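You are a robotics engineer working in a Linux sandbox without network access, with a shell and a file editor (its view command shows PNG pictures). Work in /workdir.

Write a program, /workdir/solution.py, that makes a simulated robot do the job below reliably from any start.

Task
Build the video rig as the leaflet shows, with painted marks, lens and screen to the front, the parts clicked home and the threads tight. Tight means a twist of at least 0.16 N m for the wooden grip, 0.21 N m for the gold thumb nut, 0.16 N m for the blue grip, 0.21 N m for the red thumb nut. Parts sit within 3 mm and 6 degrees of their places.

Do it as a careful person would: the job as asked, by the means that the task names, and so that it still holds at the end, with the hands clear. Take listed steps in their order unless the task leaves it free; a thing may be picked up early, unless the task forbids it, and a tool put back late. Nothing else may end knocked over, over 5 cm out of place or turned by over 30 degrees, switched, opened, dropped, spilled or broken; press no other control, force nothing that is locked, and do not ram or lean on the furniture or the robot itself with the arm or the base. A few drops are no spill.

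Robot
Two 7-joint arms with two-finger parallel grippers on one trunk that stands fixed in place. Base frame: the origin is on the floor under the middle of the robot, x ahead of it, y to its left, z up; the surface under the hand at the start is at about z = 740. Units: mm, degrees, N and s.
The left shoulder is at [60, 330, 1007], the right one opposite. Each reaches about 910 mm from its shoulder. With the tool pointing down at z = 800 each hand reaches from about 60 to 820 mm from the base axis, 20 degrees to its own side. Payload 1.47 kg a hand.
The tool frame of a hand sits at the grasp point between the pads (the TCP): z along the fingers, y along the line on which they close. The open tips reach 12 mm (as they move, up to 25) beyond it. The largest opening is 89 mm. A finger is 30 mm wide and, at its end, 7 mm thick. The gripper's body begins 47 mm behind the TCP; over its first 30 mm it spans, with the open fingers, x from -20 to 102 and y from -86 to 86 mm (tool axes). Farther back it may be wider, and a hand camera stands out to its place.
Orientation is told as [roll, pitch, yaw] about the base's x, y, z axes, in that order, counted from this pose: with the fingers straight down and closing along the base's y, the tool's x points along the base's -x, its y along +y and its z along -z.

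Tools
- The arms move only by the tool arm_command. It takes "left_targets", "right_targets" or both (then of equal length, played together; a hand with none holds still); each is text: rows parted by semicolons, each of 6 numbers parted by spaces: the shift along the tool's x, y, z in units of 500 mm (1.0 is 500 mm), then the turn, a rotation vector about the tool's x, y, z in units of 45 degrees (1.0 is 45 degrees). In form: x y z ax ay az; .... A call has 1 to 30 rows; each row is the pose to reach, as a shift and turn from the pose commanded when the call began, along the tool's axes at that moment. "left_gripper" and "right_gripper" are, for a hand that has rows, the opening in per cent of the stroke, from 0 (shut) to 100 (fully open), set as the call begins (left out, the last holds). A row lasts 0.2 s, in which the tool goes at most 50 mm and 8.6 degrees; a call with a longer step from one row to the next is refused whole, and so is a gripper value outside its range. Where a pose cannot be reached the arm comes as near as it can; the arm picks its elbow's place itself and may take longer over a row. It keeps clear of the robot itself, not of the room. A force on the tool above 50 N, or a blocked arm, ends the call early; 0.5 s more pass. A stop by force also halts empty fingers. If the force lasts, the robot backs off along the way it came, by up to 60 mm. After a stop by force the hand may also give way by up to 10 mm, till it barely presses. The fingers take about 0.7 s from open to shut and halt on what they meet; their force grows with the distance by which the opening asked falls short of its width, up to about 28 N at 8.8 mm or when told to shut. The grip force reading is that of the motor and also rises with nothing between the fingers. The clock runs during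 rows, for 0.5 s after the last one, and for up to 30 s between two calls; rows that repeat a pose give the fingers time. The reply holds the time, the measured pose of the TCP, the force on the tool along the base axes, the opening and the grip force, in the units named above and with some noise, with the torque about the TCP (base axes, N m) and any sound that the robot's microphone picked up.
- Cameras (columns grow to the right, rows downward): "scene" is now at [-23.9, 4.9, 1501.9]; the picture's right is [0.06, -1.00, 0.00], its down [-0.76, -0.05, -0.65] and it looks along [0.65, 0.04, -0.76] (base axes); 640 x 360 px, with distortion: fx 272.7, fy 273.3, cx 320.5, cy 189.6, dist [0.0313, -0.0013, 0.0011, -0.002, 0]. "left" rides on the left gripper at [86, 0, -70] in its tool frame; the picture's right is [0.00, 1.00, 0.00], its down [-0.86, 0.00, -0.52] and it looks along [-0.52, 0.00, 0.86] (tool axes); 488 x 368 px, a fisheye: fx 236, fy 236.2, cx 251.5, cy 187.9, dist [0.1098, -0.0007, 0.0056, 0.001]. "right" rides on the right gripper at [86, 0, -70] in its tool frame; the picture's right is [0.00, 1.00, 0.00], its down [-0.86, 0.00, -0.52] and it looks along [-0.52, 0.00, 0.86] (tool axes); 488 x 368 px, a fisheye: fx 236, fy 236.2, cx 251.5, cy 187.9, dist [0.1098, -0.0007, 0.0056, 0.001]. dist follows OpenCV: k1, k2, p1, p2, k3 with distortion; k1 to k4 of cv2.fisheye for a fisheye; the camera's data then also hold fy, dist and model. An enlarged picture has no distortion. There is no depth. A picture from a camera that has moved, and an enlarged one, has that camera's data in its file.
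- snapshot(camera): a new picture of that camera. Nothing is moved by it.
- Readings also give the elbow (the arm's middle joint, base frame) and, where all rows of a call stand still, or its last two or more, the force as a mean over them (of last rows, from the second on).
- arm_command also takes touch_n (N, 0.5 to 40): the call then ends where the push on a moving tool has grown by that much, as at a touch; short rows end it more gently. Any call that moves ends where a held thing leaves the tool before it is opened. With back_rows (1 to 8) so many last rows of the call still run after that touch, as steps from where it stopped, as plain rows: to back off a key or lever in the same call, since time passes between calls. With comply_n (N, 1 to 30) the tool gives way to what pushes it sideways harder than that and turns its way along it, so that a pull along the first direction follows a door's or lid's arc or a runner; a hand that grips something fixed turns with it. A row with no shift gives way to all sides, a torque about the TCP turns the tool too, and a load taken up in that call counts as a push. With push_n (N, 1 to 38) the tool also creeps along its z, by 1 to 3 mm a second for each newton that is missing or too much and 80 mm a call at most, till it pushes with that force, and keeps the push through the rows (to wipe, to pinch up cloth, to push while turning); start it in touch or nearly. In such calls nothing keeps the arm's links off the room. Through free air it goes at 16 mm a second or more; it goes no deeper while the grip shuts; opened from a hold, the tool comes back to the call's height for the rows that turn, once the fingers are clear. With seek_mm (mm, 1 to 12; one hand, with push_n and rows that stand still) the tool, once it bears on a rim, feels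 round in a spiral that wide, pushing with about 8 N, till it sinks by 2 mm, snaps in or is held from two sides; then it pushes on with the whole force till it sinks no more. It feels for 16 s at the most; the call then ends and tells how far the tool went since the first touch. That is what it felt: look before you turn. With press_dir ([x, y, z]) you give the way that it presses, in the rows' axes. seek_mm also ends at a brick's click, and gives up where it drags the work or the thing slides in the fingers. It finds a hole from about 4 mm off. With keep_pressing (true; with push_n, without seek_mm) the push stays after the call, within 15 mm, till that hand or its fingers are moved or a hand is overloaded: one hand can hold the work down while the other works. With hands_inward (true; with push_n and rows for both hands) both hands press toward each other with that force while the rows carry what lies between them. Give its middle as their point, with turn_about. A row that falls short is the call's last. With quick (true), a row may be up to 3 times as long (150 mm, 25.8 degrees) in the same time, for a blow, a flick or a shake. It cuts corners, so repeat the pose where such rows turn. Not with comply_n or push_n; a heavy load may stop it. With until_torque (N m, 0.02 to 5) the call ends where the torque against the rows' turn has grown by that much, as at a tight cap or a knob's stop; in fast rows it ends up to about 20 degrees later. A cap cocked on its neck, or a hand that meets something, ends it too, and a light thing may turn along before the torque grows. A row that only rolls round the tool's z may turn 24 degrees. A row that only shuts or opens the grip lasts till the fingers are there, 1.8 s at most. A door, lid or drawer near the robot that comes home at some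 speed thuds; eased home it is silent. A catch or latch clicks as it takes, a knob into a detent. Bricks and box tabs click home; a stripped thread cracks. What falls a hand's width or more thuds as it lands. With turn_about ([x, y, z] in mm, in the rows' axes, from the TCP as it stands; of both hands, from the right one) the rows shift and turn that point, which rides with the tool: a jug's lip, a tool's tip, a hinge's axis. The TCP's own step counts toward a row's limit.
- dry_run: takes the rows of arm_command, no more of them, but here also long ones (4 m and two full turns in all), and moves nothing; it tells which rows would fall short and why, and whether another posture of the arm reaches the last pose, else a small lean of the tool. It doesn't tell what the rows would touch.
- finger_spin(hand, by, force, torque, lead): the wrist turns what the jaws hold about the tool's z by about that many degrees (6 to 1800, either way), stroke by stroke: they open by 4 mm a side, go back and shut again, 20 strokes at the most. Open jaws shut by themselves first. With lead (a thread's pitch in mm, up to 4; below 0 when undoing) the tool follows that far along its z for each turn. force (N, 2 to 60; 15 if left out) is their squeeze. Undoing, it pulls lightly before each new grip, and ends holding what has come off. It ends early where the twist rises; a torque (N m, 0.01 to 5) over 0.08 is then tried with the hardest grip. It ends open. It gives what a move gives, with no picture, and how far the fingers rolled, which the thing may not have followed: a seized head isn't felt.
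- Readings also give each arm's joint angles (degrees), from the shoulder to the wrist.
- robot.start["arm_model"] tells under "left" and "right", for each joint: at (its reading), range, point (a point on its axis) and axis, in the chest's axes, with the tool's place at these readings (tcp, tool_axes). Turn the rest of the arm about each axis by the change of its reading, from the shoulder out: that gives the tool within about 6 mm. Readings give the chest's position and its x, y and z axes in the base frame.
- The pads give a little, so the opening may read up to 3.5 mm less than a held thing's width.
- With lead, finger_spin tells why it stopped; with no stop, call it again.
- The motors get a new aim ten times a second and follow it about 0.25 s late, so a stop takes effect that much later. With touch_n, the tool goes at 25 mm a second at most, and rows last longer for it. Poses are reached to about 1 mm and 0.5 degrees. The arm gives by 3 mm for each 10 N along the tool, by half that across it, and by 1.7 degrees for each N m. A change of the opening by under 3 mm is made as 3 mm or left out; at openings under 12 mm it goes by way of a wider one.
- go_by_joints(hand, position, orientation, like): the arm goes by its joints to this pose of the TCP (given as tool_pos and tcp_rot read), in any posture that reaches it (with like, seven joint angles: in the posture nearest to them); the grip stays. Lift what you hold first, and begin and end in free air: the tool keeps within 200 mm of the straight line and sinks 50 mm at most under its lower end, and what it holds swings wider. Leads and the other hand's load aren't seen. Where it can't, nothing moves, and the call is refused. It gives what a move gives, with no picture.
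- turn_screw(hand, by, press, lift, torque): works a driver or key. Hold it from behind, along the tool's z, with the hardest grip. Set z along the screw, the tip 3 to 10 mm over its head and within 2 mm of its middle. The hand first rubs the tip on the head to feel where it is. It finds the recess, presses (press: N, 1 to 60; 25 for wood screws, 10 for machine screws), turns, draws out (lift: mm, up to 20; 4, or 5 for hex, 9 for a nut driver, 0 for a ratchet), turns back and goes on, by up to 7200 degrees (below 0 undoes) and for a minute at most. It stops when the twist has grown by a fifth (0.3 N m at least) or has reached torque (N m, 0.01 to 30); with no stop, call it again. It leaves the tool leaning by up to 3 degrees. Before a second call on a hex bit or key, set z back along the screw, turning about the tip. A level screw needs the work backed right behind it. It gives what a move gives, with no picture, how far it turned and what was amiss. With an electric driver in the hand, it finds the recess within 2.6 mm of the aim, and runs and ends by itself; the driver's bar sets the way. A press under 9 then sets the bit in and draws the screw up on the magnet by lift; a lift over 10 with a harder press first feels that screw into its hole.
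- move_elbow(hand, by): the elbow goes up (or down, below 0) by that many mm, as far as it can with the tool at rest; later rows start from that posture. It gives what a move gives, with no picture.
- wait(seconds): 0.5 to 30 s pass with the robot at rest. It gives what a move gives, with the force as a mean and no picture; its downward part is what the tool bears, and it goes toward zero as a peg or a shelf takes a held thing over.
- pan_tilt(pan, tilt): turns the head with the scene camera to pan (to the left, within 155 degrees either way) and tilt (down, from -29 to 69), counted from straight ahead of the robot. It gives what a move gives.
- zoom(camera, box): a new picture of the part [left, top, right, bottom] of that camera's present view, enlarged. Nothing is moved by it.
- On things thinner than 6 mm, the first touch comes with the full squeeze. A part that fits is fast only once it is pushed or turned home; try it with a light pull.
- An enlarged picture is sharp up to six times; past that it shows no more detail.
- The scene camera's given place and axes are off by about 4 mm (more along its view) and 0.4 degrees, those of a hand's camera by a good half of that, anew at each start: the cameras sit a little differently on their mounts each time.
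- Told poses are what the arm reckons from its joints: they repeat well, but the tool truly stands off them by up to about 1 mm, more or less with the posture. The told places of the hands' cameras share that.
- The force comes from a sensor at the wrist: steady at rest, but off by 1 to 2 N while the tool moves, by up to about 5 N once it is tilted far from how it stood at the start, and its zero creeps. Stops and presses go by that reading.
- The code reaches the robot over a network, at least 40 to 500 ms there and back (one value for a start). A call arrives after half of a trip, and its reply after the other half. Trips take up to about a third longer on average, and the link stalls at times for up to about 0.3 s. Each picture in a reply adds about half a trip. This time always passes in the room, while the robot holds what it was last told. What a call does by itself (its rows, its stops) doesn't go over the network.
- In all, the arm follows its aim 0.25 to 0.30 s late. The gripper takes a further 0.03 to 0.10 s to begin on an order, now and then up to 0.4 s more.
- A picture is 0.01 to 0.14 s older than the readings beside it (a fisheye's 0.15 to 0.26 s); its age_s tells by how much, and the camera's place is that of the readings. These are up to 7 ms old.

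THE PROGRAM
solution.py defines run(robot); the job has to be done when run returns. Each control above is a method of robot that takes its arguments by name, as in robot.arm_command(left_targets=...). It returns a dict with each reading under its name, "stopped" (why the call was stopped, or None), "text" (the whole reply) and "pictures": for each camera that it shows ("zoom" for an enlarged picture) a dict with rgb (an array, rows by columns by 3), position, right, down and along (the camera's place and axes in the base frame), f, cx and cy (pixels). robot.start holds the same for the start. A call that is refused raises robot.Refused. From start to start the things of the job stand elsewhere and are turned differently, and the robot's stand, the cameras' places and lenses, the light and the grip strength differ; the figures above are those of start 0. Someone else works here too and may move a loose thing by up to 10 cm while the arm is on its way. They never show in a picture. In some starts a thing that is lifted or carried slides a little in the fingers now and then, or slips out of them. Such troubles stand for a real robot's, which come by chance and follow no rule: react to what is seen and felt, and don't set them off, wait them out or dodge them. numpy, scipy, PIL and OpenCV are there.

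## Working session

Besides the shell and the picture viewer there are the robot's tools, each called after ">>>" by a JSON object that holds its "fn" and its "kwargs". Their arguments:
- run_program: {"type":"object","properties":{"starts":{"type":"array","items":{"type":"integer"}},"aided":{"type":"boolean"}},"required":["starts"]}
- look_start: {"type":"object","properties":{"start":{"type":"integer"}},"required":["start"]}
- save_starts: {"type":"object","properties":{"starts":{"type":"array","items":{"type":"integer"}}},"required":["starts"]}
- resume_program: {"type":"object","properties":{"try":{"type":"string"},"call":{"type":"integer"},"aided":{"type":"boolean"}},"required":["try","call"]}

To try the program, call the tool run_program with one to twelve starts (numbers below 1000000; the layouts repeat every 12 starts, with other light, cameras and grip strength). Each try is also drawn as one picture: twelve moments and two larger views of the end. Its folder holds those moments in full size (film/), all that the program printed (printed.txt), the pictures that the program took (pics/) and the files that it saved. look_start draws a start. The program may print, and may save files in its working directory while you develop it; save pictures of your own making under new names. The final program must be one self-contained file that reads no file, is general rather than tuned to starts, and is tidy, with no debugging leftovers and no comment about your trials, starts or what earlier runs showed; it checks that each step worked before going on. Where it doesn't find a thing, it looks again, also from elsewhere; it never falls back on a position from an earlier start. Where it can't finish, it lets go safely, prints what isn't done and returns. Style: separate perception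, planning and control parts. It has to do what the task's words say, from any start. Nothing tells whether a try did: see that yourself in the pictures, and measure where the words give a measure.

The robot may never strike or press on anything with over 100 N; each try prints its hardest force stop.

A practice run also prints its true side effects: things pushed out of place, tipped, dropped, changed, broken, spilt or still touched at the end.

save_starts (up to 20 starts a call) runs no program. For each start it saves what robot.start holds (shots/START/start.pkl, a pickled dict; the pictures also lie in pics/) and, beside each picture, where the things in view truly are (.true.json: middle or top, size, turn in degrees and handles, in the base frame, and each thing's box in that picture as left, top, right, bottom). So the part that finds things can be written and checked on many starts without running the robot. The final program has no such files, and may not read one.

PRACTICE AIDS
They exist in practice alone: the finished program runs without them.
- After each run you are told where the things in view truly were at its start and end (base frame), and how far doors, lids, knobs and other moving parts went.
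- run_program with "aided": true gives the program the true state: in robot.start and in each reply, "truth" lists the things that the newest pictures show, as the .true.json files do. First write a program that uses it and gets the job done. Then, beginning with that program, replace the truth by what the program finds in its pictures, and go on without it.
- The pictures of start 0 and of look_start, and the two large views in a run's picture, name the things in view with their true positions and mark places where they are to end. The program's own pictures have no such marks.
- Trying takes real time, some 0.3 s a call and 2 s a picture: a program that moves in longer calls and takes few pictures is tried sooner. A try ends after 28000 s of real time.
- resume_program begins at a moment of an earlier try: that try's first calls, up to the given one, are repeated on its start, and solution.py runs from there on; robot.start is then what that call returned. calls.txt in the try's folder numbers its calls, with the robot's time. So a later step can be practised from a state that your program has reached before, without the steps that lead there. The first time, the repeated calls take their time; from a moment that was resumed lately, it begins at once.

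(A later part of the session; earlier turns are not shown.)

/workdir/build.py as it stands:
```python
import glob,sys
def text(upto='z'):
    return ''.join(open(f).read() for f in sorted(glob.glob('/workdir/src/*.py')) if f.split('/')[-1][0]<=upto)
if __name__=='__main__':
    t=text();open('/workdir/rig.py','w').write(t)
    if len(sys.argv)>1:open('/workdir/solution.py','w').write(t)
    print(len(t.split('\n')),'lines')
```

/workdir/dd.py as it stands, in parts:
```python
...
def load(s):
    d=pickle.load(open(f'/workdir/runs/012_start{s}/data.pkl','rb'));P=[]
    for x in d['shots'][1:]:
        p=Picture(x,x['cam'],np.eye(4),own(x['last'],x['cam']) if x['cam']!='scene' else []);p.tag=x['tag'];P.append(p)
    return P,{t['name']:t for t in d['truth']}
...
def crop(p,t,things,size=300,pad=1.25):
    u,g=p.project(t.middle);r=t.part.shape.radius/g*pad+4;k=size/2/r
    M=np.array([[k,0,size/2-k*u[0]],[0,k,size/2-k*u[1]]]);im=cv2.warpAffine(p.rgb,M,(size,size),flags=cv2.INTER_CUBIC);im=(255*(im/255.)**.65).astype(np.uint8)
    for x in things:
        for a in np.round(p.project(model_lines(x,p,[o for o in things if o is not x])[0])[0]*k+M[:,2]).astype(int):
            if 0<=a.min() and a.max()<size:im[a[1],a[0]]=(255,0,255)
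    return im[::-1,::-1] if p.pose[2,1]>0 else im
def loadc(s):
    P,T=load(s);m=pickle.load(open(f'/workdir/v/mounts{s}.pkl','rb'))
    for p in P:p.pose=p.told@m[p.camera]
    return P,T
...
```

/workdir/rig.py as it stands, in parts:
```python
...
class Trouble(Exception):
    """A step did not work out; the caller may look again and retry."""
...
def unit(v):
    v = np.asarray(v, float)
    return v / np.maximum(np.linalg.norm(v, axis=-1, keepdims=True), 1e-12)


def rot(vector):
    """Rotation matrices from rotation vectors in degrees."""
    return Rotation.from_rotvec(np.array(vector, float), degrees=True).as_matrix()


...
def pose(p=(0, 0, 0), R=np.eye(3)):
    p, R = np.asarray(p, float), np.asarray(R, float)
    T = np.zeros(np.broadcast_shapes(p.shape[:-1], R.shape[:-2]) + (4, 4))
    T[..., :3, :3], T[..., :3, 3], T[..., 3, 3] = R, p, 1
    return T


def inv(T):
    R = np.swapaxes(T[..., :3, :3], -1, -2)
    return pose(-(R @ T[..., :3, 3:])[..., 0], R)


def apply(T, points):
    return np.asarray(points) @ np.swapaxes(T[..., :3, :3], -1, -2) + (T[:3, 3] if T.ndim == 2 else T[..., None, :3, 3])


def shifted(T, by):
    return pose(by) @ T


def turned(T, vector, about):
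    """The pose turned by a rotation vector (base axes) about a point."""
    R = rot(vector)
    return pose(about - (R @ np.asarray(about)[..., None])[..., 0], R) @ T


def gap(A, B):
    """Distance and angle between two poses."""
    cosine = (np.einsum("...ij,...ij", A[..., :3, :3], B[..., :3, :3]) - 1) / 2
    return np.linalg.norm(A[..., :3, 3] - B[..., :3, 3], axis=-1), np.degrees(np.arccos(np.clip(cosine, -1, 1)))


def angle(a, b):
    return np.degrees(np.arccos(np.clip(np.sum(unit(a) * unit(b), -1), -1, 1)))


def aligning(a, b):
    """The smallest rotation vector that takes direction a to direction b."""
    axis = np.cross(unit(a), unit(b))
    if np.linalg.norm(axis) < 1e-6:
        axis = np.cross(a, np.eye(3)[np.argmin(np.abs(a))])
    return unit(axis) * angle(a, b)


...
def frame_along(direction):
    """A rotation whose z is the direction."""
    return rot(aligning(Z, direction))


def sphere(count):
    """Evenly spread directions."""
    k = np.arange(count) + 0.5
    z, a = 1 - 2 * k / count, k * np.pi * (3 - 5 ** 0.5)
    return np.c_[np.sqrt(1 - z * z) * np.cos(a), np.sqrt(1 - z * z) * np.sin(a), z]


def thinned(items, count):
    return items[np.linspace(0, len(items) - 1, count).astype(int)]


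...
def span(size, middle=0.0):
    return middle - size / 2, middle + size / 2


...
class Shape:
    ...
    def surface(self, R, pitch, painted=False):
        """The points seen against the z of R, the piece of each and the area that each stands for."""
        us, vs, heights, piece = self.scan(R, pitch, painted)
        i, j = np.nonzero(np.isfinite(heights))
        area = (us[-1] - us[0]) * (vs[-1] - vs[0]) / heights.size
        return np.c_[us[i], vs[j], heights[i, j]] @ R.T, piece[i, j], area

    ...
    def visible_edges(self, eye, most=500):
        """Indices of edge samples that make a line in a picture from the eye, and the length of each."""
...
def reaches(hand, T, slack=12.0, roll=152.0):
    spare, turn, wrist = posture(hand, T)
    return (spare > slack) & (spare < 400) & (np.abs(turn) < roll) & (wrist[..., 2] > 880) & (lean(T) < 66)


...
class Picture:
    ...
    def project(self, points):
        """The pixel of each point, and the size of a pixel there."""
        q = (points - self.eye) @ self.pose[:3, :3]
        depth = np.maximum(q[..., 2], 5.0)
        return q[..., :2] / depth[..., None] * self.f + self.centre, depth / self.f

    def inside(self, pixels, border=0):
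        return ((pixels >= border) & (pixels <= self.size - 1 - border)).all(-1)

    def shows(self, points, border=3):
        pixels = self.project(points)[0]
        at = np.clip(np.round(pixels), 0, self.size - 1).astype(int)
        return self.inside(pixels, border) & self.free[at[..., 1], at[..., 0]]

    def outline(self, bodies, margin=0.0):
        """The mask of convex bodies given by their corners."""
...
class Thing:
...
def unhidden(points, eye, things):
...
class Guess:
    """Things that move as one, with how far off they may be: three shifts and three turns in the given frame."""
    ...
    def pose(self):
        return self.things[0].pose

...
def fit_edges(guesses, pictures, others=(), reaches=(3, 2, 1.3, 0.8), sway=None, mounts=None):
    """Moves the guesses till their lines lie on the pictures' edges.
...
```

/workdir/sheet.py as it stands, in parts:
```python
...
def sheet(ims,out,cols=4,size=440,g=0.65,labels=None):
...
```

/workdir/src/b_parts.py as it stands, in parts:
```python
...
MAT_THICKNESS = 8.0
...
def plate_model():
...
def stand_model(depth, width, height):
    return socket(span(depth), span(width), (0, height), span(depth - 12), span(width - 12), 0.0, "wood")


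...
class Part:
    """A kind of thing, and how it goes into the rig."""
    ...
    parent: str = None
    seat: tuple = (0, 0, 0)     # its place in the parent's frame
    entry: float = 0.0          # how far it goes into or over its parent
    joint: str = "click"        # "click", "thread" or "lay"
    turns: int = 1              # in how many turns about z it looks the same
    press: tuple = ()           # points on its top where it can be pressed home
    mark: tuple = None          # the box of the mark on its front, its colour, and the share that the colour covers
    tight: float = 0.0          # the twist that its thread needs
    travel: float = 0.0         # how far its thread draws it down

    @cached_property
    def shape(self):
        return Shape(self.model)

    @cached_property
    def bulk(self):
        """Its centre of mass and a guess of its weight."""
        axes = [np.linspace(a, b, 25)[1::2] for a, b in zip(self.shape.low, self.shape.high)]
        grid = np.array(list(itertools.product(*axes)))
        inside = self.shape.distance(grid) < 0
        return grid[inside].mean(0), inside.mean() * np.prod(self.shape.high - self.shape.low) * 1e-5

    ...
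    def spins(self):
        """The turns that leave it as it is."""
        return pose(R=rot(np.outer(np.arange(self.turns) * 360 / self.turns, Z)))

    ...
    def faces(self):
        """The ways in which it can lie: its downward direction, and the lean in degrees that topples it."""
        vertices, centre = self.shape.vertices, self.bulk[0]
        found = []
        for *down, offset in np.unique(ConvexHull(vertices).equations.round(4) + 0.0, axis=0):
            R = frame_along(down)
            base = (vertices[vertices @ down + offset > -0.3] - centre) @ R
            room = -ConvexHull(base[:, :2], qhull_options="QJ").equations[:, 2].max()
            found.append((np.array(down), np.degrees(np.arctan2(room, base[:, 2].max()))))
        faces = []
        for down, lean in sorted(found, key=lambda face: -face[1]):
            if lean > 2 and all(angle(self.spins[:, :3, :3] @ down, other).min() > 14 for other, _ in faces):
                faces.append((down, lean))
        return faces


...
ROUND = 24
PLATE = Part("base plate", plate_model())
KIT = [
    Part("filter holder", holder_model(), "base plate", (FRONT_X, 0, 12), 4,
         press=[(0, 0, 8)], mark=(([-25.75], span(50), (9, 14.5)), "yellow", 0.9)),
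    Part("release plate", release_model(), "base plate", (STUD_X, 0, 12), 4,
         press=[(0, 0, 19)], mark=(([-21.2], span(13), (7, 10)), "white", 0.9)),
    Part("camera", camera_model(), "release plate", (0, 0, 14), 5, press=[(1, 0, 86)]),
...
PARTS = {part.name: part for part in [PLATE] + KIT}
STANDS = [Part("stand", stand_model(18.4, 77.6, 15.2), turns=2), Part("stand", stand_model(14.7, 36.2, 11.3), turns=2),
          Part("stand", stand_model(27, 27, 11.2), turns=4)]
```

View /workdir/v/a.png

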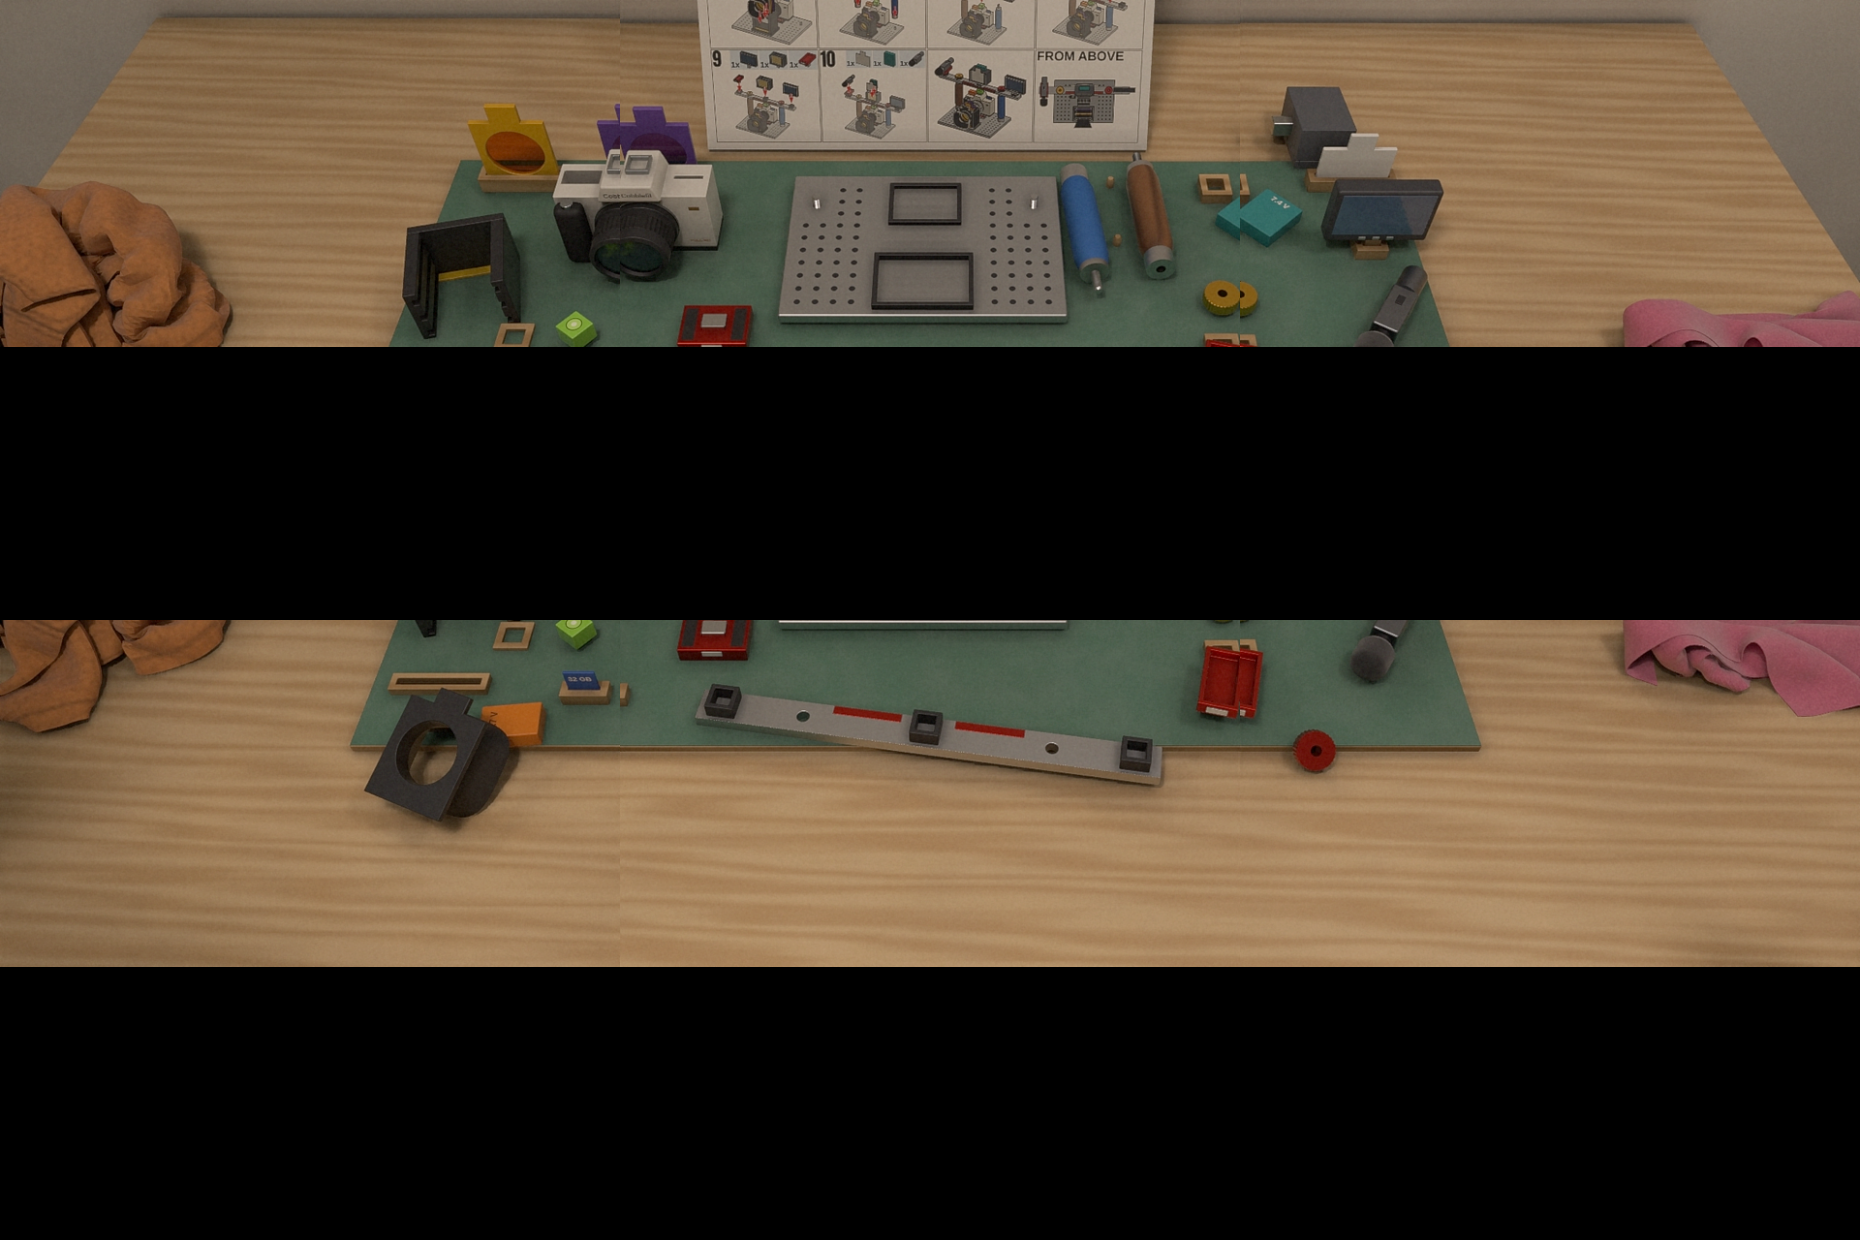

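View /workdir/v/b.png

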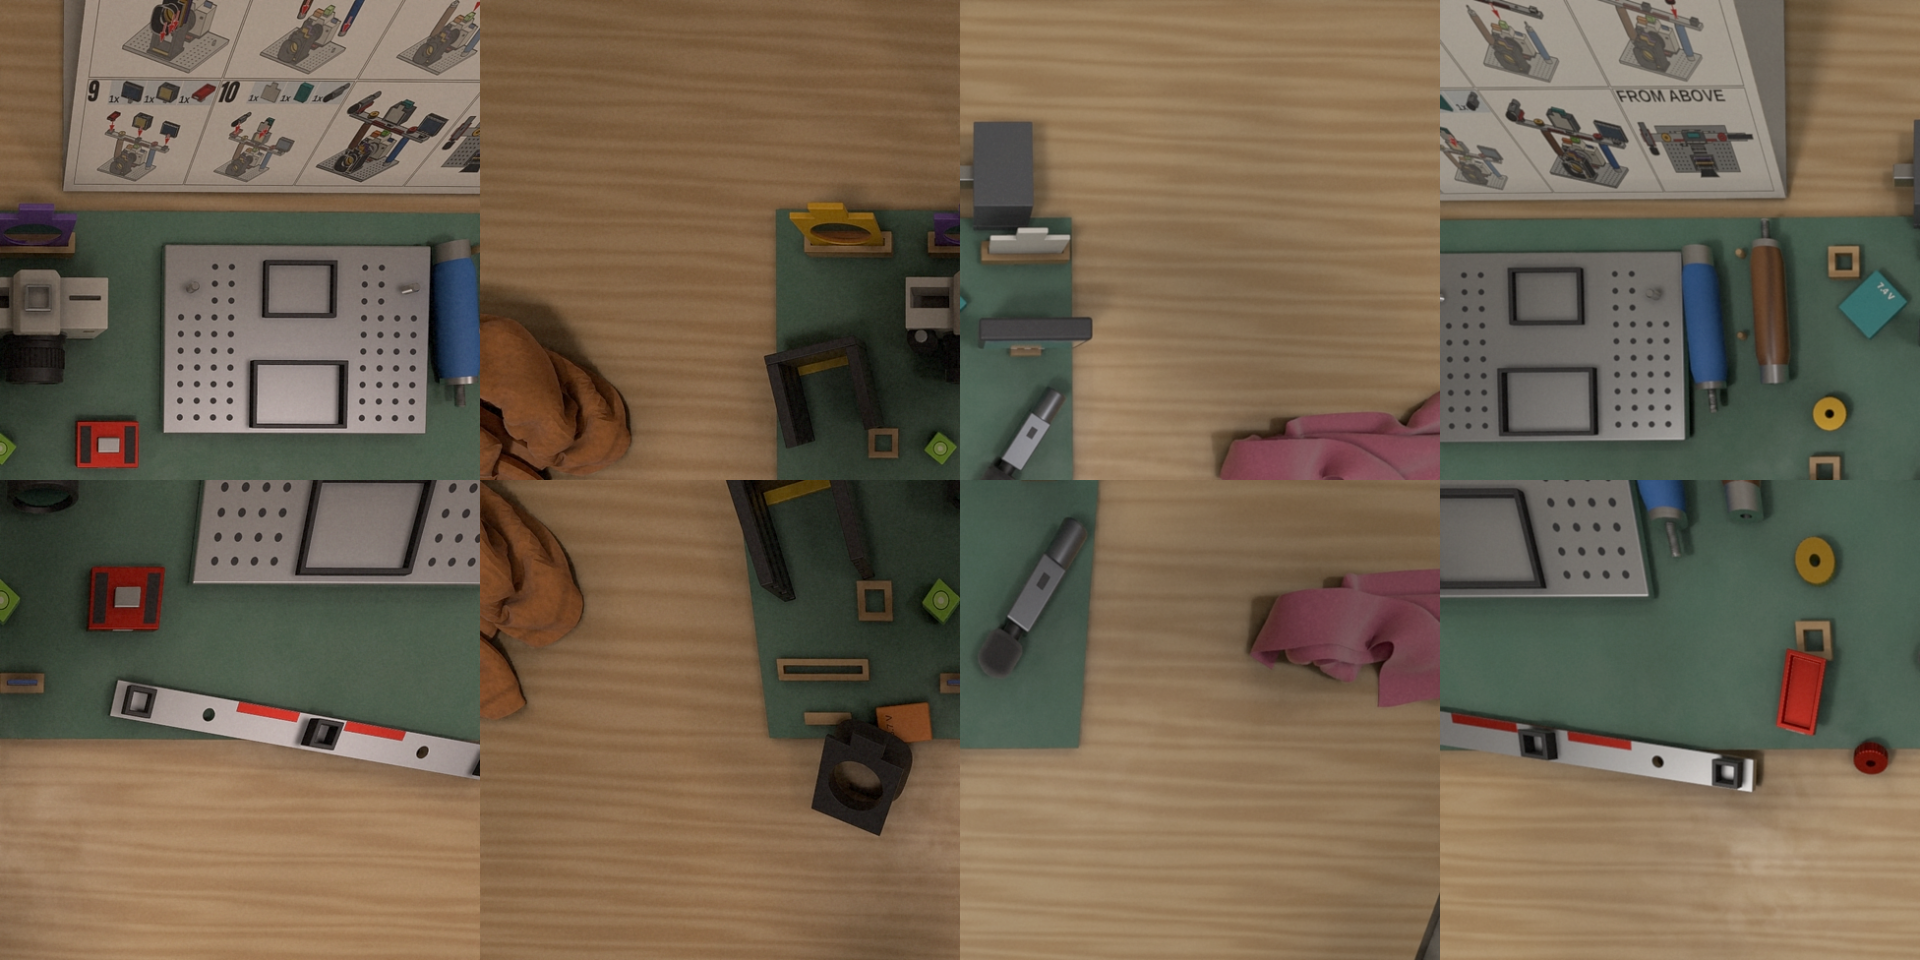

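```bash
cd /workdir; python3 - <<'E'
import numpy as np
c=dict(mat=(72,98,78),wood=(170,130,85),red=(140,22,15),orange=(205,110,30),yellow=(180,130,15),gold=(150,110,20),purple=(85,50,120),blue=(55,95,150),teal=(30,115,110),lime=(120,160,40),brown=(115,65,35),black=(35,32,30),grey=(70,65,65),metal=(100,95,92),steel=(135,125,118),white=(175,165,150),screen=(55,70,85),leds=(150,130,80))
for k,v in c.items():
    l=np.log(np.array(v)+10.)-np.log(np.array([135,125,118])+10.);print('"%s": (%.2f, %.2f, %.2f),'%(k,l.mean(),(l[0]-l[1]),(l[2]-l[1])),end=' ')
E
python3 -c "
from dd import *
import glob
P,T=loadc(13)
p=pickle.load(open('runs/012_start13/data.pkl','rb'))['shots'][0];q=pickle.load(open('runs/012_start21/data.pkl','rb'))['shots'][0]
cv2.imwrite('v/a.png',cv2.resize(np.hstack([p['rgb'],q['rgb']]),None,fx=1.4,fy=1.4)[...,::-1]);print();print(T.keys())
"
```

```text
"mat": (-0.39, -0.35, -0.15), "wood": (-0.02, 0.18, -0.33), "red": (-1.01, 1.47, -0.19), "orange": (-0.30, 0.51, -1.05), "yellow": (-0.44, 0.23, -1.67), "gold": (-0.49, 0.22, -1.33), "purple": (-0.41, 0.39, 0.83), "blue": (-0.28, -0.55, 0.47), "teal": (-0.48, -1.21, 0.01), "lime": (-0.27, -0.34, -1.17), "brown": (-0.59, 0.44, -0.46), "black": (-1.17, -0.00, 0.00), "grey": (-0.57, -0.01, 0.05), "metal": (-0.25, -0.02, 0.02), "steel": (0.00, 0.00, 0.00), "white": (0.24, -0.02, -0.04), "screen": (-0.54, -0.28, 0.23), "leds": (-0.07, 0.06, -0.39), 
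dict_keys(['rig base plate', 'yellow filter', 'purple filter', 'lens hood', 'top bar', 'white diffuser', 'release plate', 'white camera', 'orange battery', 'memory card', 'bubble level', 'filter holder', 'wooden grip', 'gold thumb nut', 'blue grip', 'red thumb nut'])
```

View /workdir/v/a.png

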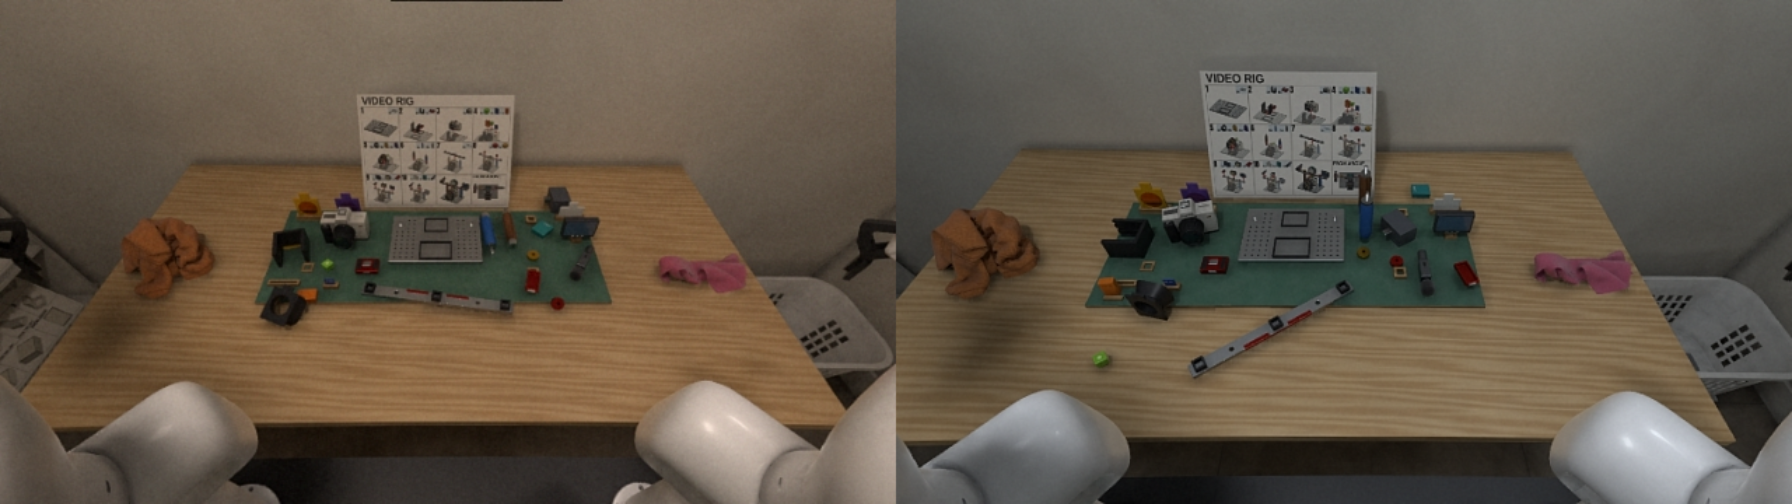

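```bash
cd /workdir; python3 - <<'E'
from dd import *
for s,px in((21,[(1200-896,72),(1376-896,72),(1214-896,197),(1373-896,197),(1086-896,306),(1484-896,306),(1131-896,203),(1024-896,150),(1572-896,150),(1725-896,437)]),(13,[(358,95),(514,95),(363,207),(507,207),(256,303),(611,303),(289,211),(195,165),(681,165),(840,425)])):
    d=pickle.load(open(f'runs/012_start{s}/data.pkl','rb'));p=d['shots'][0];print({k:v for k,v in p.items() if k not in('rgb',)})
    K=np.array([[p['f'],0,p['cx']],[0,p.get('fy',p['f']),p['cy']],[0,0,1]]);u=cv2.undistortPoints(np.array(px,float)[:,None]/1.4,K,np.array(p['dist']))[:,0]
    r=np.c_[u,np.ones(len(u))]@np.array([p['right'],p['down'],p['along']]);e=np.array(p['position']);g=e+r*((np.array([740]*4+[748]*3+[740]*3)-e[2])/r[:,2])[:,None]
    w=g[2,1]-g[3,1];t=w/(r[0,1]/r[0,0]-r[1,1]/r[1,0]);print(g[2:],[e+x/x[0]*t for x in r[:2]],[t['centre'] for t in d['truth']][0])
E
```

```text
{'position': array([ -24.2,    0.1, 1501.2]), 'right': array([ 0., -1.,  0.]), 'down': array([-0.77, -0.  , -0.64]), 'along': array([ 0.64,  0.  , -0.77]), 'f': 306.4, 'cx': 320.5, 'cy': 189.6, 'fy': 307.1, 'dist': array([ 0.03, -0.  ,  0.  , -0.  ,  0.  ]), 'model': 'radial', 'age_s': 0.032, 'cam': 'scene', 'tag': 'whole'}
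[[ 853.39  349.34  740.  ]
 [ 855.02  -74.34  740.  ]
 [ 497.95  543.43  748.  ]
 [ 497.75 -294.76  748.  ]
 [ 819.38  553.34  748.  ]
 [1055.04  936.36  740.  ]
 [1064.03 -673.16  740.  ]
 [ 236.45 -649.51  740.  ]] [array([1002.44,  349.41, 1002.36]), array([1002.44,  -74.27, 1004.81])] [690.0, 118.0, 760.0]
{'position': array([ -24.2,    0.1, 1501.3]), 'right': array([ 0., -1.,  0.]), 'down': array([-0.77, -0.  , -0.64]), 'along': array([ 0.64,  0.  , -0.77]), 'f': 274.6, 'cx': 320.5, 'cy': 189.6, 'fy': 275.1, 'dist': array([ 0.03, -0.  ,  0.  , -0.  ,  0.  ]), 'model': 'radial', 'age_s': 0.039, 'cam': 'scene', 'tag': 'whole'}
[[ 841.7   254.9   740.  ]
 [ 842.98 -171.42  740.  ]
 [ 494.4   452.5   748.  ]
 [ 495.13 -382.02  748.  ]
 [ 814.11  461.65  748.  ]
 [1041.52  824.6   740.  ]
 [1047.74 -759.98  740.  ]
 [ 228.09 -735.81  740.  ]] [array([1012.73,  249.16,  991.02]), array([1012.73, -177.17,  992.47])] [695.0, 30.0, 760.0]
```

```bash
cd /workdir; python3 - <<'E'
s=open('src/b_parts.py').read()
s=s.replace('''    travel: float = 0.0         # how far its thread draws it down
''','''    travel: float = 0.0         # how far its thread draws it down
    fixed: bool = False         # it is always found upright
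''')
s=s.replace('''        vertices, centre = self.shape.vertices, self.bulk[0]
        found = []
''','''        if self.fixed:
            return [(-Z, 90.0)]
        vertices, centre = self.shape.vertices, self.bulk[0]
        found = []
''')
s=s.replace('PLATE = Part("base plate", plate_model())','PLATE = Part("base plate", plate_model(), fixed=True)')
a=s.index('STANDS = ')
s=s[:a]+'''LEAFLET = Part("leaflet", [(np.array([(x, y, z) for y in span(425) for x, z in ((0, 0), (160, 0), (160, 260))], float), "paper")],
               fixed=True)
STANDS = [Part("stand", stand_model(*size), turns=turns, fixed=True)
          for size, turns in (((18.4, 77.6, 15.2), 2), ((14.7, 36.2, 11.3), 2), ((27, 27, 11.2), 4))]
'''
open('src/b_parts.py','w').write(s)
E
cat > src/e_finding.py <<'E'


# ======================================================================================================
# Perception: finding things
# ======================================================================================================

# Brightness, redness and blueness on a log scale; then how much brightness, saturation and hue vary.
COLOURS = {
    "mat": (-0.39, -0.35, -0.15, 0.3, 0.08, 0.06), "wood": (-0.02, 0.18, -0.33, 0.3, 0.08, 0.05),
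    "red": (-1.01, 1.47, -0.19, 0.4, 0.35, 0.15), "orange": (-0.30, 0.51, -1.05, 0.35, 0.25, 0.1),
    "yellow": (-0.44, 0.23, -1.67, 0.35, 0.35, 0.1), "gold": (-0.49, 0.22, -1.33, 0.4, 0.35, 0.1),
    "purple": (-0.41, 0.39, 0.83, 0.35, 0.2, 0.1), "blue": (-0.28, -0.55, 0.47, 0.35, 0.2, 0.1),
    "teal": (-0.48, -1.21, 0.01, 0.35, 0.25, 0.1), "lime": (-0.27, -0.34, -1.17, 0.35, 0.3, 0.1),
    "brown": (-0.59, 0.44, -0.46, 0.3, 0.15, 0.08), "black": (-1.17, 0.0, 0.01, 0.3, 0.08, 0.08),
    "grey": (-0.57, -0.01, 0.05, 0.3, 0.06, 0.06), "metal": (-0.25, -0.02, 0.02, 0.4, 0.06, 0.06),
    "steel": (0.0, 0.0, 0.01, 0.3, 0.06, 0.06), "white": (0.2, -0.02, -0.04, 0.3, 0.06, 0.06),
    "paper": (0.1, -0.02, -0.04, 0.3, 0.06, 0.06),
    "screen": (-0.54, -0.28, 0.23, 0.35, 0.15, 0.08), "leds": (-0.07, 0.06, -0.39, 0.4, 0.25, 0.1),
}
TONE_AXES = np.array([[1 / 3, 1, 0], [1 / 3, -1, -1], [1 / 3, 0, 1]], np.float32)
DIRECTIONS = sphere(90)


class Evidence:
    """A picture's colours and edges, less what the known things in it account for."""

    def __init__(self, picture, known=()):
        self.picture = picture
        self.tones = self._balanced(cv2.GaussianBlur(picture.rgb.astype(np.float32), (0, 0), 0.7), picture.free)
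        self.maps = {None: np.zeros(picture.free.shape, np.int8)}
        self.open = picture.free.copy()
        self.open[[0, -1]] = self.open[:, [0, -1]] = False
        for thing in known:
            self.claim(thing)

    @staticmethod
    def _balanced(rgb, free):
        """Takes exposure and colour cast out, going by the mat, the table and neutral things."""
        references = np.array([COLOURS[name][:3] for name in ("mat", "wood", "steel")])
        sample, gain = rgb[::7, ::7][free[::7, ::7]], np.full(3, 1 / 130)
        for spread in (0.2, 0.15, 0.1, 0.07):
            misses = (np.log(sample * gain + 0.07) @ TONE_AXES)[:, None] - references
            weights = np.exp(-0.5 * np.sum(misses[..., 1:] ** 2, -1) / spread ** 2)[..., None]
            weights = weights * [[1, 1, 1], [1, 1, 1], [0.02, 0.3, 0.3]]
            gain = gain / np.exp((weights * misses).sum((0, 1)) / (weights.sum((0, 1)) + 10) @ np.linalg.inv(TONE_AXES))
        return (np.log(rgb * gain.astype(np.float32) + 0.07) @ TONE_AXES).astype(np.float16)

    def distance(self, colour, where=...):
        """The squared distance of pixels from a colour, in units of its spread."""
        *mean, brightness, saturation, hue = COLOURS[colour]
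        a, b = unit(mean[1:])
        axes = np.array([[1, 0, 0], [0, a, -b], [0, b, a]]) / [brightness, saturation, hue]
        scaled = (self.tones[where] - np.float32(mean)) @ axes.astype(np.float32)
        return np.einsum("...i,...i", scaled, scaled)

    def likeness(self, colour):
        """From -100 to 100 for each pixel: is it of this colour, and not just the ground?"""
        if colour not in self.maps:
            grounds = {"mat": ["wood"], "wood": ["mat"]}.get(colour, ["mat", "wood"])
            limit = np.minimum(np.min([self.distance(name) for name in grounds], 0), 13)
            self.maps[colour] = np.clip(20 * (limit - self.distance(colour)), -100, 100).astype(np.int8)
        return self.maps[colour]

    @cached_property
    def edges(self):
        """The nearby edges of each pixel, as a complex number with twice their angle."""
        smooth = self.picture.smooth
        gx, gy = (cv2.Sobel(smooth, cv2.CV_32F, *order, scale=0.25) for order in ((1, 0), (0, 1)))
        doubled = np.dstack([(gy * gy - gx * gx).sum(2), -2 * (gx * gy).sum(2)])
        power = np.linalg.norm(doubled, axis=2)
        ridge = power > 0.6 * cv2.dilate(power, np.ones((3, 3)))
        doubled *= (ridge * np.clip((np.sqrt(power) - 0.15) / 0.5, 0, 1) / (power + 1e-6))[..., None]
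        doubled = 2.5 * cv2.GaussianBlur(doubled, (0, 0), 1.8)
        return (doubled / np.maximum(np.linalg.norm(doubled, axis=2, keepdims=True), 1)).view(np.complex64)[..., 0]

    def claim(self, thing):
        """Closes the pixels that show this thing."""
        pixel, grain = self.picture.project(thing.middle)
        if self.picture.inside(pixel, -1.3 * thing.part.shape.radius / grain):
            where = self.picture.outline(thing.bodies, 1.0)
            own = np.min([self.distance(c, where) for c in set(thing.part.shape.colours) - {None}], 0) < 16
            where[where] = own
            self.open &= cv2.morphologyEx(where.view(np.uint8), cv2.MORPH_CLOSE, np.ones((5, 5))) == 0

    def from_above(self, image, xs, ys, z):
        """An image of the picture's size, read at the points of a level grid; zero outside."""
        pixels = self.picture.project(np.dstack([*np.meshgrid(xs, ys, indexing="ij"), np.full((len(xs), len(ys)), z)]))[0]
        return cv2.remap(image.astype(np.float32), pixels.astype(np.float32), None, cv2.INTER_LINEAR)


@dataclass
class Ground:
    """The table and the mat on it."""
    level: float
    centre: np.ndarray
    axes: np.ndarray
    half: np.ndarray

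    def inside_mat(self, points):
        """How far inside the mat's edge the points are."""
        return (self.half - np.abs((points[..., :2] - self.centre) @ self.axes)).min(-1)

    def height(self, points):
        return self.level + MAT_THICKNESS * (self.inside_mat(points) > 0)

    def clearance(self, part, poses):
        """How far above the ground a part is in these poses."""
        points = apply(poses, feet(part))
        return (points[..., 2] - self.height(points)).min(-1)

    def settled(self, part, poses):
        return shifted(poses, np.multiply.outer(-self.clearance(part, poses), Z))

    @property
    def mat(self):
        flat = self.centre + np.array(list(itertools.product((-1, 1), repeat=2))) * self.half @ self.axes.T
        return np.c_[flat, np.full(4, self.level + MAT_THICKNESS)]


def find_ground(views, level):
    xs, ys = np.arange(250, 1050, 2.0), np.arange(-800, 800, 2.0)
    votes = sum(view.from_above(view.likeness("mat") * view.picture.free, xs, ys, level + MAT_THICKNESS) for view in views)
    green = cv2.morphologyEx((votes > 30).view(np.uint8), cv2.MORPH_OPEN, np.ones((4, 4)))
    count, labels, stats, _ = cv2.connectedComponentsWithStats(cv2.dilate(green, np.ones((15, 15))))
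    if count < 2:
        raise Trouble("the mat is not in view")
    i, j = np.nonzero(green * (labels == 1 + stats[1:, cv2.CC_STAT_AREA].argmax()))
    points = np.c_[xs[i], ys[j]]
    axes = rot(cv2.minAreaRect(points.astype(np.float32))[2] * Z)[:2, :2]
    low, high = np.percentile(points @ axes, [0.15, 99.85], axis=0)
    return Ground(level, axes @ (low + high) / 2, axes, (high - low) / 2 + 1)


@lru_cache(None)
def feet(part):
    shape = part.shape
    return np.vstack([shape.vertices[ConvexHull(shape.vertices).vertices][:64], thinned(shape.skin, 50)])


@lru_cache(None)
def looks(part, count=72):
    """For each direction of view: points on its faces and lines, their colours and directions, and their weights."""
    shape, table = part.shape, []
    names = list(dict.fromkeys(shape.colours))
    for direction in DIRECTIONS:
        points, piece, area = shape.surface(frame_along(direction), shape.radius / 14, painted=True)
        index, lengths = shape.visible_edges(shape.middle + (400 + shape.radius) * direction, 250)
        faces, lines = (np.random.default_rng(0).choice(n, count, replace=n < count) for n in (len(points), len(index)))
        along = shape.edge_along[index]
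        lengths = lengths * np.linalg.norm(np.cross(along, direction), axis=1)
        table.append((np.vstack([points[faces], shape.edge_points[index][lines]]),
                      [names.index(shape.colours[i]) for i in piece[faces]], along[lines],
                      area * len(points) / count, lengths[lines] * len(index) / count))
    points, colours, along, areas, lengths = (np.array(column) for column in zip(*table))
    return points.astype(np.float32), names, colours, along.astype(np.float32), areas, lengths


def agreement(part, poses, views):
    """For each pose: the area (mm2) and the length of lines (mm) that agree with the views, and those in view."""
    points, names, colours, along, areas, lengths = looks(part)
    count, sums = colours.shape[1], np.zeros((4, len(poses)))
    for view in views:
        picture = view.picture
        pixel, grain = picture.project(apply(poses, part.shape.middle[None])[:, 0])
        near = np.nonzero(picture.inside(pixel, -(part.shape.radius / grain)[:, None]))[0]
        if not len(near):
            continue
        local = (inv(picture.pose) @ poses[near]).astype(np.float32)
        middle = apply(local, part.shape.middle[None])[:, 0]
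        k = np.argmin(np.einsum("nij,ni->nj", local[:, :3, :3], middle) @ DIRECTIONS.T, axis=1)
        q = apply(local, points[k])
        scale = picture.f / np.maximum(q[..., 2], 5)
        u, v = (np.clip(q[..., i] * scale + picture.centre[i] + 0.5, 0, picture.size[i] - 1).astype(int) for i in (0, 1))
        at = v * picture.size[0] + u
        shown = view.open.take(at)
        alike = np.zeros((len(near), count))
        for index, name in enumerate(names):
            own = colours[k] == index
            alike[own] = view.likeness(name).take(at[:, :count][own]) / 100
        flat = local[:, :2, :3] - (middle[:, :2] / middle[:, 2:])[..., None].astype(np.float32) * local[:, 2:3, :3]
        heading = np.ascontiguousarray(along[k] @ flat.swapaxes(1, 2)).view(np.complex64)[..., 0] + np.float32(1e-6)
        lined = (view.edges.take(at[:, count:]) * heading.conj() / heading).real
        faces, lines = shown[:, :count] * areas[k, None], shown[:, count:] * lengths[k]
        sums[:, near] += [(faces * alike).sum(1), (lines * lined).sum(1), faces.sum(1), lines.sum(1)]
    return sums


def nearest_face(part, poses):
    """The part's own direction that would point down if it lay as it can, and how far the poses lean from that."""
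    downs = np.vstack([part.spins[:, :3, :3] @ down for down, _ in part.faces])
    leans = angle(-poses[..., 2, None, :3], downs)
    return downs[leans.argmin(-1)], leans.min(-1)


def merits(part, poses, views, ground):
    """How well poses explain the views, less a toll for floating, sinking and leaning."""
    area, length, _, lines = agreement(part, poses, views)
    merit = area / (0.2 * part.shape.radius + 2) + length - 0.15 * lines
    lift = ground.clearance(part, poses)
    toll = np.minimum(0.02 * np.maximum(lift, -3 * lift - 3), 0.2 + 0.004 * np.abs(lift))
    return merit - np.abs(merit) * (toll + np.minimum(0.006 * nearest_face(part, poses)[1], 0.15))


def likely_places(part, views, ground, height, region, count):
    """The middles of the patches of the part's colours, supposing that they are this high above the mat."""
    xs, ys = (np.arange(low, high, 4.0) for low, high in region)
    colours, uses = np.unique(looks(part)[2], return_counts=True)
    names = [looks(part)[1][c] for c in colours[uses > 0.15 * uses.sum()]]
    votes, cover = 0, 0.5
    for view in views:
        z = ground.level + MAT_THICKNESS + height
        alike = np.max([view.likeness(name) for name in names], 0).clip(0) * view.open
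        votes, cover = votes + view.from_above(alike, xs, ys, z), cover + view.from_above(view.open, xs, ys, z)
    size = float(np.median(part.shape.high - part.shape.low))
    votes = cv2.GaussianBlur((votes / cover) ** 1.5, (0, 0), max(size, part.shape.radius) / 11)
    places = []
    while len(places) < count and votes.max() > 20:
        i, j = np.unravel_index(votes.argmax(), votes.shape)
        places.append((xs[i], ys[j], 0))
        cv2.circle(votes, (int(j), int(i)), int(0.18 * size + 3), 0, -1)
    return places


def search(part, views, ground, region, effort=1, places=4):
    """The few poses that explain the views best, by sampling the ways to lie and refining the best samples."""
    random, shape, starts = np.random.default_rng(effort), part.shape, []
    ways = [down for down, _ in part.faces] + list(sphere(14) if effort > 1 and not part.fixed else [])
    cached = {}
    for down in ways:
        lying = rot(aligning(down, -Z))
        height = 12 * round((shape.middle @ -down + (shape.vertices @ down).max()) / 12)
        if height not in cached:
            cached[height] = likely_places(part, views, ground, height, region, places * effort)
        for place in cached[height]:
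            count = 360
            R = rot(np.outer(np.arange(count) * 360 / count, Z)) @ lying
            middles = place + random.normal(0, 2 + 0.16 * shape.radius, (count, 3))
            poses = ground.settled(part, pose(middles - R @ shape.middle, R))
            merit = merits(part, poses, views, ground).reshape(8, -1)
            starts += zip(merit.max(1), poses.reshape(8, -1, 4, 4)[np.arange(8), merit.argmax(1)])
    if not starts:
        return []
    best = distinct(part, starts, 28 * effort, 25)
    for size in (1, 1, 0.7, 0.7, 0.5, 0.35, 0.25):
        tilt = 0 if part.fixed else 5
        turns = random.normal(0, size, (len(best), 40, 3)) * [tilt, tilt, 8] * min(1, 60 / shape.radius)
        turns[:, ::2, :2] = turns[:, 0] = 0
        poses = np.array([T for _, T in best])[:, None]
        poses = turned(poses.repeat(40, 1).reshape(-1, 4, 4), turns.reshape(-1, 3), apply(poses, shape.middle[None]).repeat(40, 1).reshape(-1, 3))
        shifts = random.normal(0, size * (1.5 + 0.04 * shape.radius), (len(poses), 3))
        shifts[::40] = 0
        poses = shifted(poses, shifts)
        poses[1::2] = ground.settled(part, poses[1::2]) if part.fixed else poses[1::2]
        poses[2::4] = ground.settled(part, poses[2::4])
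        poses[3::4] = ground.settled(part, poses[3::4])
        merit = merits(part, poses, views, ground).reshape(-1, 40)
        best = zip(merit.max(1), poses.reshape(-1, 40, 4, 4)[np.arange(len(best)), merit.argmax(1)])
        best = distinct(part, best, int(4 + 20 * size * effort), 15)
    return [T for merit, T in best[:5] if merit > 0.6 * best[0][0]]


def distinct(part, rated, most, degrees):
    """The best of (merit, pose) pairs, leaving out those that lie near a better one."""
    kept, centred = [], pose(part.shape.middle)
    for merit, T in sorted(rated, key=lambda pair: -pair[0]):
        if kept:
            apart, turn = gap(np.array([K for _, K in kept])[:, None] @ part.spins @ centred, T @ centred)
            if ((apart < 4 + 0.15 * part.shape.radius) & (turn < degrees)).any():
                continue
        kept.append((merit, T))
        if len(kept) == most:
            break
    return kept


def mark_shown(thing, views, others=()):
    """From -1 to 1: do the views show the part's mark where this pose has it? 0 if none of them would."""
    if thing.part.mark is None:
        return 0.0
    limits, colour, share = thing.part.mark
    grid = np.array(list(itertools.product(*(np.linspace(a[0], a[-1], 12 if len(a) > 1 else 1) for a in limits))))
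    points = apply(thing.pose, grid)
    normal = thing.pose[:3, 0] * -1 if len(limits[0]) == 1 else thing.pose[:3, 2]
    total, weight = 0.0, 0.5
    for view in views:
        picture = view.picture
        seen = picture.shows(points) & (angle(picture.eye - points[0], normal) < 72)
        seen[seen] = unhidden(points[seen] + 0.3 * normal, picture.eye, [thing, *others])
        if seen.mean() > 0.3:
            pixels, grain = picture.project(points[seen])
            where = tuple(np.round(pixels).astype(int).T[::-1])
            body = max(set(thing.part.shape.colours) - {None, colour}, key=thing.part.shape.colours.count)
            if share > 0.5:
                found = np.mean(view.distance(colour, where) < view.distance(body, where)) / share
            else:
                tones = view.tones[where].astype(float)
                found = np.mean(np.linalg.norm(tones - np.median(tones, 0), axis=1) > 0.22) / share
            trust = seen.mean() * np.cos(np.radians(angle(picture.eye - points[0], normal))) / grain.mean()
            total, weight = total + trust * np.clip(3 * found - 1, -1, 1), weight + trust
    return total / weight


def refine(thing, pictures, ground, others, spread=1.0, reaches=(3, 2, 1.3, 0.8)):
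    """Fits a loose thing to the pictures; if it then lies about flat on even ground, it is made to lie flat."""
    part = thing.part
    turn = spread * min(8, 300 / part.shape.radius)
    guess = Guess([thing], [4 * spread, 4 * spread, 2.5 * spread, turn, turn, turn])
    if not part.fixed:
        fit_edges([guess], pictures, others, reaches)
    down, leaning = nearest_face(part, guess.pose)
    flat = ground.settled(part, turned(guess.pose, aligning(guess.pose[:3, :3] @ down, -Z), guess.things[0].middle))
    under = apply(flat, feet(part))
    even = np.ptp(ground.height(under)) == 0
    if part.fixed or even and np.abs(under - apply(guess.pose, feet(part)))[:, 2].max() < 2.2 and leaning < 5:
        guess = Guess([Thing(part, flat)], [3 * spread, 3 * spread, 0.5, 0.2, 0.2, turn])
        fit_edges([guess], pictures, others, reaches if part.fixed else reaches[-2:])
    return guess


@dataclass(eq=False)
class Sighting:
    thing: Thing
    merit: float
    quality: float      # near 1 if colours and lines agree throughout


def find(part, views, ground, known, region, effort=1):
    """The best sighting of a part in the region, or None."""
    sightings = []
    for T in search(part, views, ground, region, effort):
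        thing = Thing(part, T)
        near = [view for view in views if view.picture.shows(thinned(thing.skin, 20)).any()]
        guess = refine(thing, [view.picture for view in near], ground, known)
        thing = guess.things[0]
        area, _, faces, _ = agreement(part, thing.pose[None], near)[:, 0]
        merit = merits(part, thing.pose[None], near, ground)[0] + guess.seen * (guess.support - 0.4)
        merit += 0.15 * abs(merit) * mark_shown(thing, near, known)
        sightings.append(Sighting(thing, merit, 0.5 * guess.support + 0.5 * area / max(faces, 1.0)))
    return max(sightings, key=lambda sighting: sighting.merit, default=None)


def overlap(a, b):
    """Whether two things claim the same room."""
    if np.linalg.norm(a.middle - b.middle) > a.part.shape.radius + b.part.shape.radius:
        return False
    return any(np.mean(p.part.shape.distance(apply(inv(p.pose), thinned(q.skin, 200))) < 1) > 0.15 for p, q in ((a, b), (b, a)))


def find_all(parts, views, ground, known, region, effort=1):
    """Finds several parts, the surest first, so that none is mistaken for another one of its colour."""
    found, open_parts = [], {part: find(part, views, ground, known, region, effort) for part in parts}
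    while any(open_parts.values()):
        best = max(filter(None, open_parts.values()), key=lambda s: s.quality + 0.1 * np.log(max(s.merit, 1)))
        if best.quality < 0.35:
            break
        del open_parts[best.thing.part]
        found.append(best)
        for view in views:
            view.claim(best.thing)
        for part, sighting in open_parts.items():
            if sighting and overlap(sighting.thing, best.thing):
                open_parts[part] = find(part, views, ground, [*known, *(s.thing for s in found)], region, effort)
    return found
E
python3 build.py; cat > t4.py <<'E'
from dd import *
NM={'base plate':'rig base plate','diffuser':'white diffuser','camera':'white camera'}
REG=((320,920),(-560,600))
def best_pic(P,t,tag):
    c=[(p.shows(thinned(t.skin,30)).mean()-.01*p.project(t.middle)[1],i) for i,p in enumerate(P) if p.tag==tag];return P[max(c)[1]]
for s in map(int,sys.argv[1:]):
    P,T=loadc(s);t0=time.time();V=[Evidence(p) for p in P if p.tag!='plate'];G=find_ground(V,740.5)
    F=find_all([PLATE,LEAFLET],V,G,[],((320,1100),(-560,600)));K=[f.thing for f in F];t1=time.time()
    F+=find_all(KIT,V,G,K,REG);K=[f.thing for f in F]
    o=[]
    for f in F:
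        t=f.thing;tr=T.get(NM.get(t.part.name,t.part.name));v=apply(t.pose,t.part.shape.vertices);e=np.linalg.norm(((v.min(0)+v.max(0))/2-tr['centre'])) if tr else -1
        o.append('%s %.2f%s'%(t.part.name.replace(' ','')[:8],f.quality,' E%.0f'%e if e>4 else ''))
    print(s,G.centre,G.half,'%.0f %.0fs'%(t1-t0,time.time()-t1),'MISSING',[p.name for p in KIT if p not in[k.part for k in K]],'\n  ',', '.join(o))
    pickle.dump([(t.part.name,t.pose) for t in K],open(f'v/found{s}.pkl','wb'))
    K.sort(key=lambda t:list(PARTS).index(t.part.name) if t.part.name in PARTS else 99)
    sheet.sheet([crop(best_pic(P,t,tag),t,[t],170) for t in K for tag in('head','top')],f'v/f{s}.png',cols=12,size=170,g=1)
E
python3 t4.py 13
```

```text
1140 lines
13 [656.  31.] [418. 159.] 4 21s MISSING ['top bar'] 
   baseplat 0.80, leaflet 0.83, tealbatt 0.92, micmount 0.82, LEDlight 0.82, releasep 0.70, goldthum 0.79, bluegrip 0.72, bubblele 0.77, camera 0.65, lenshood 0.69 E7, filterho 0.58, monitor 0.67, woodengr 0.66, diffuser 0.66, orangeba 0.64 E300, yellowfi 0.58, redthumb 0.64 E4, micropho 0.48, purplefi 0.40, memoryca 0.55 E640
```

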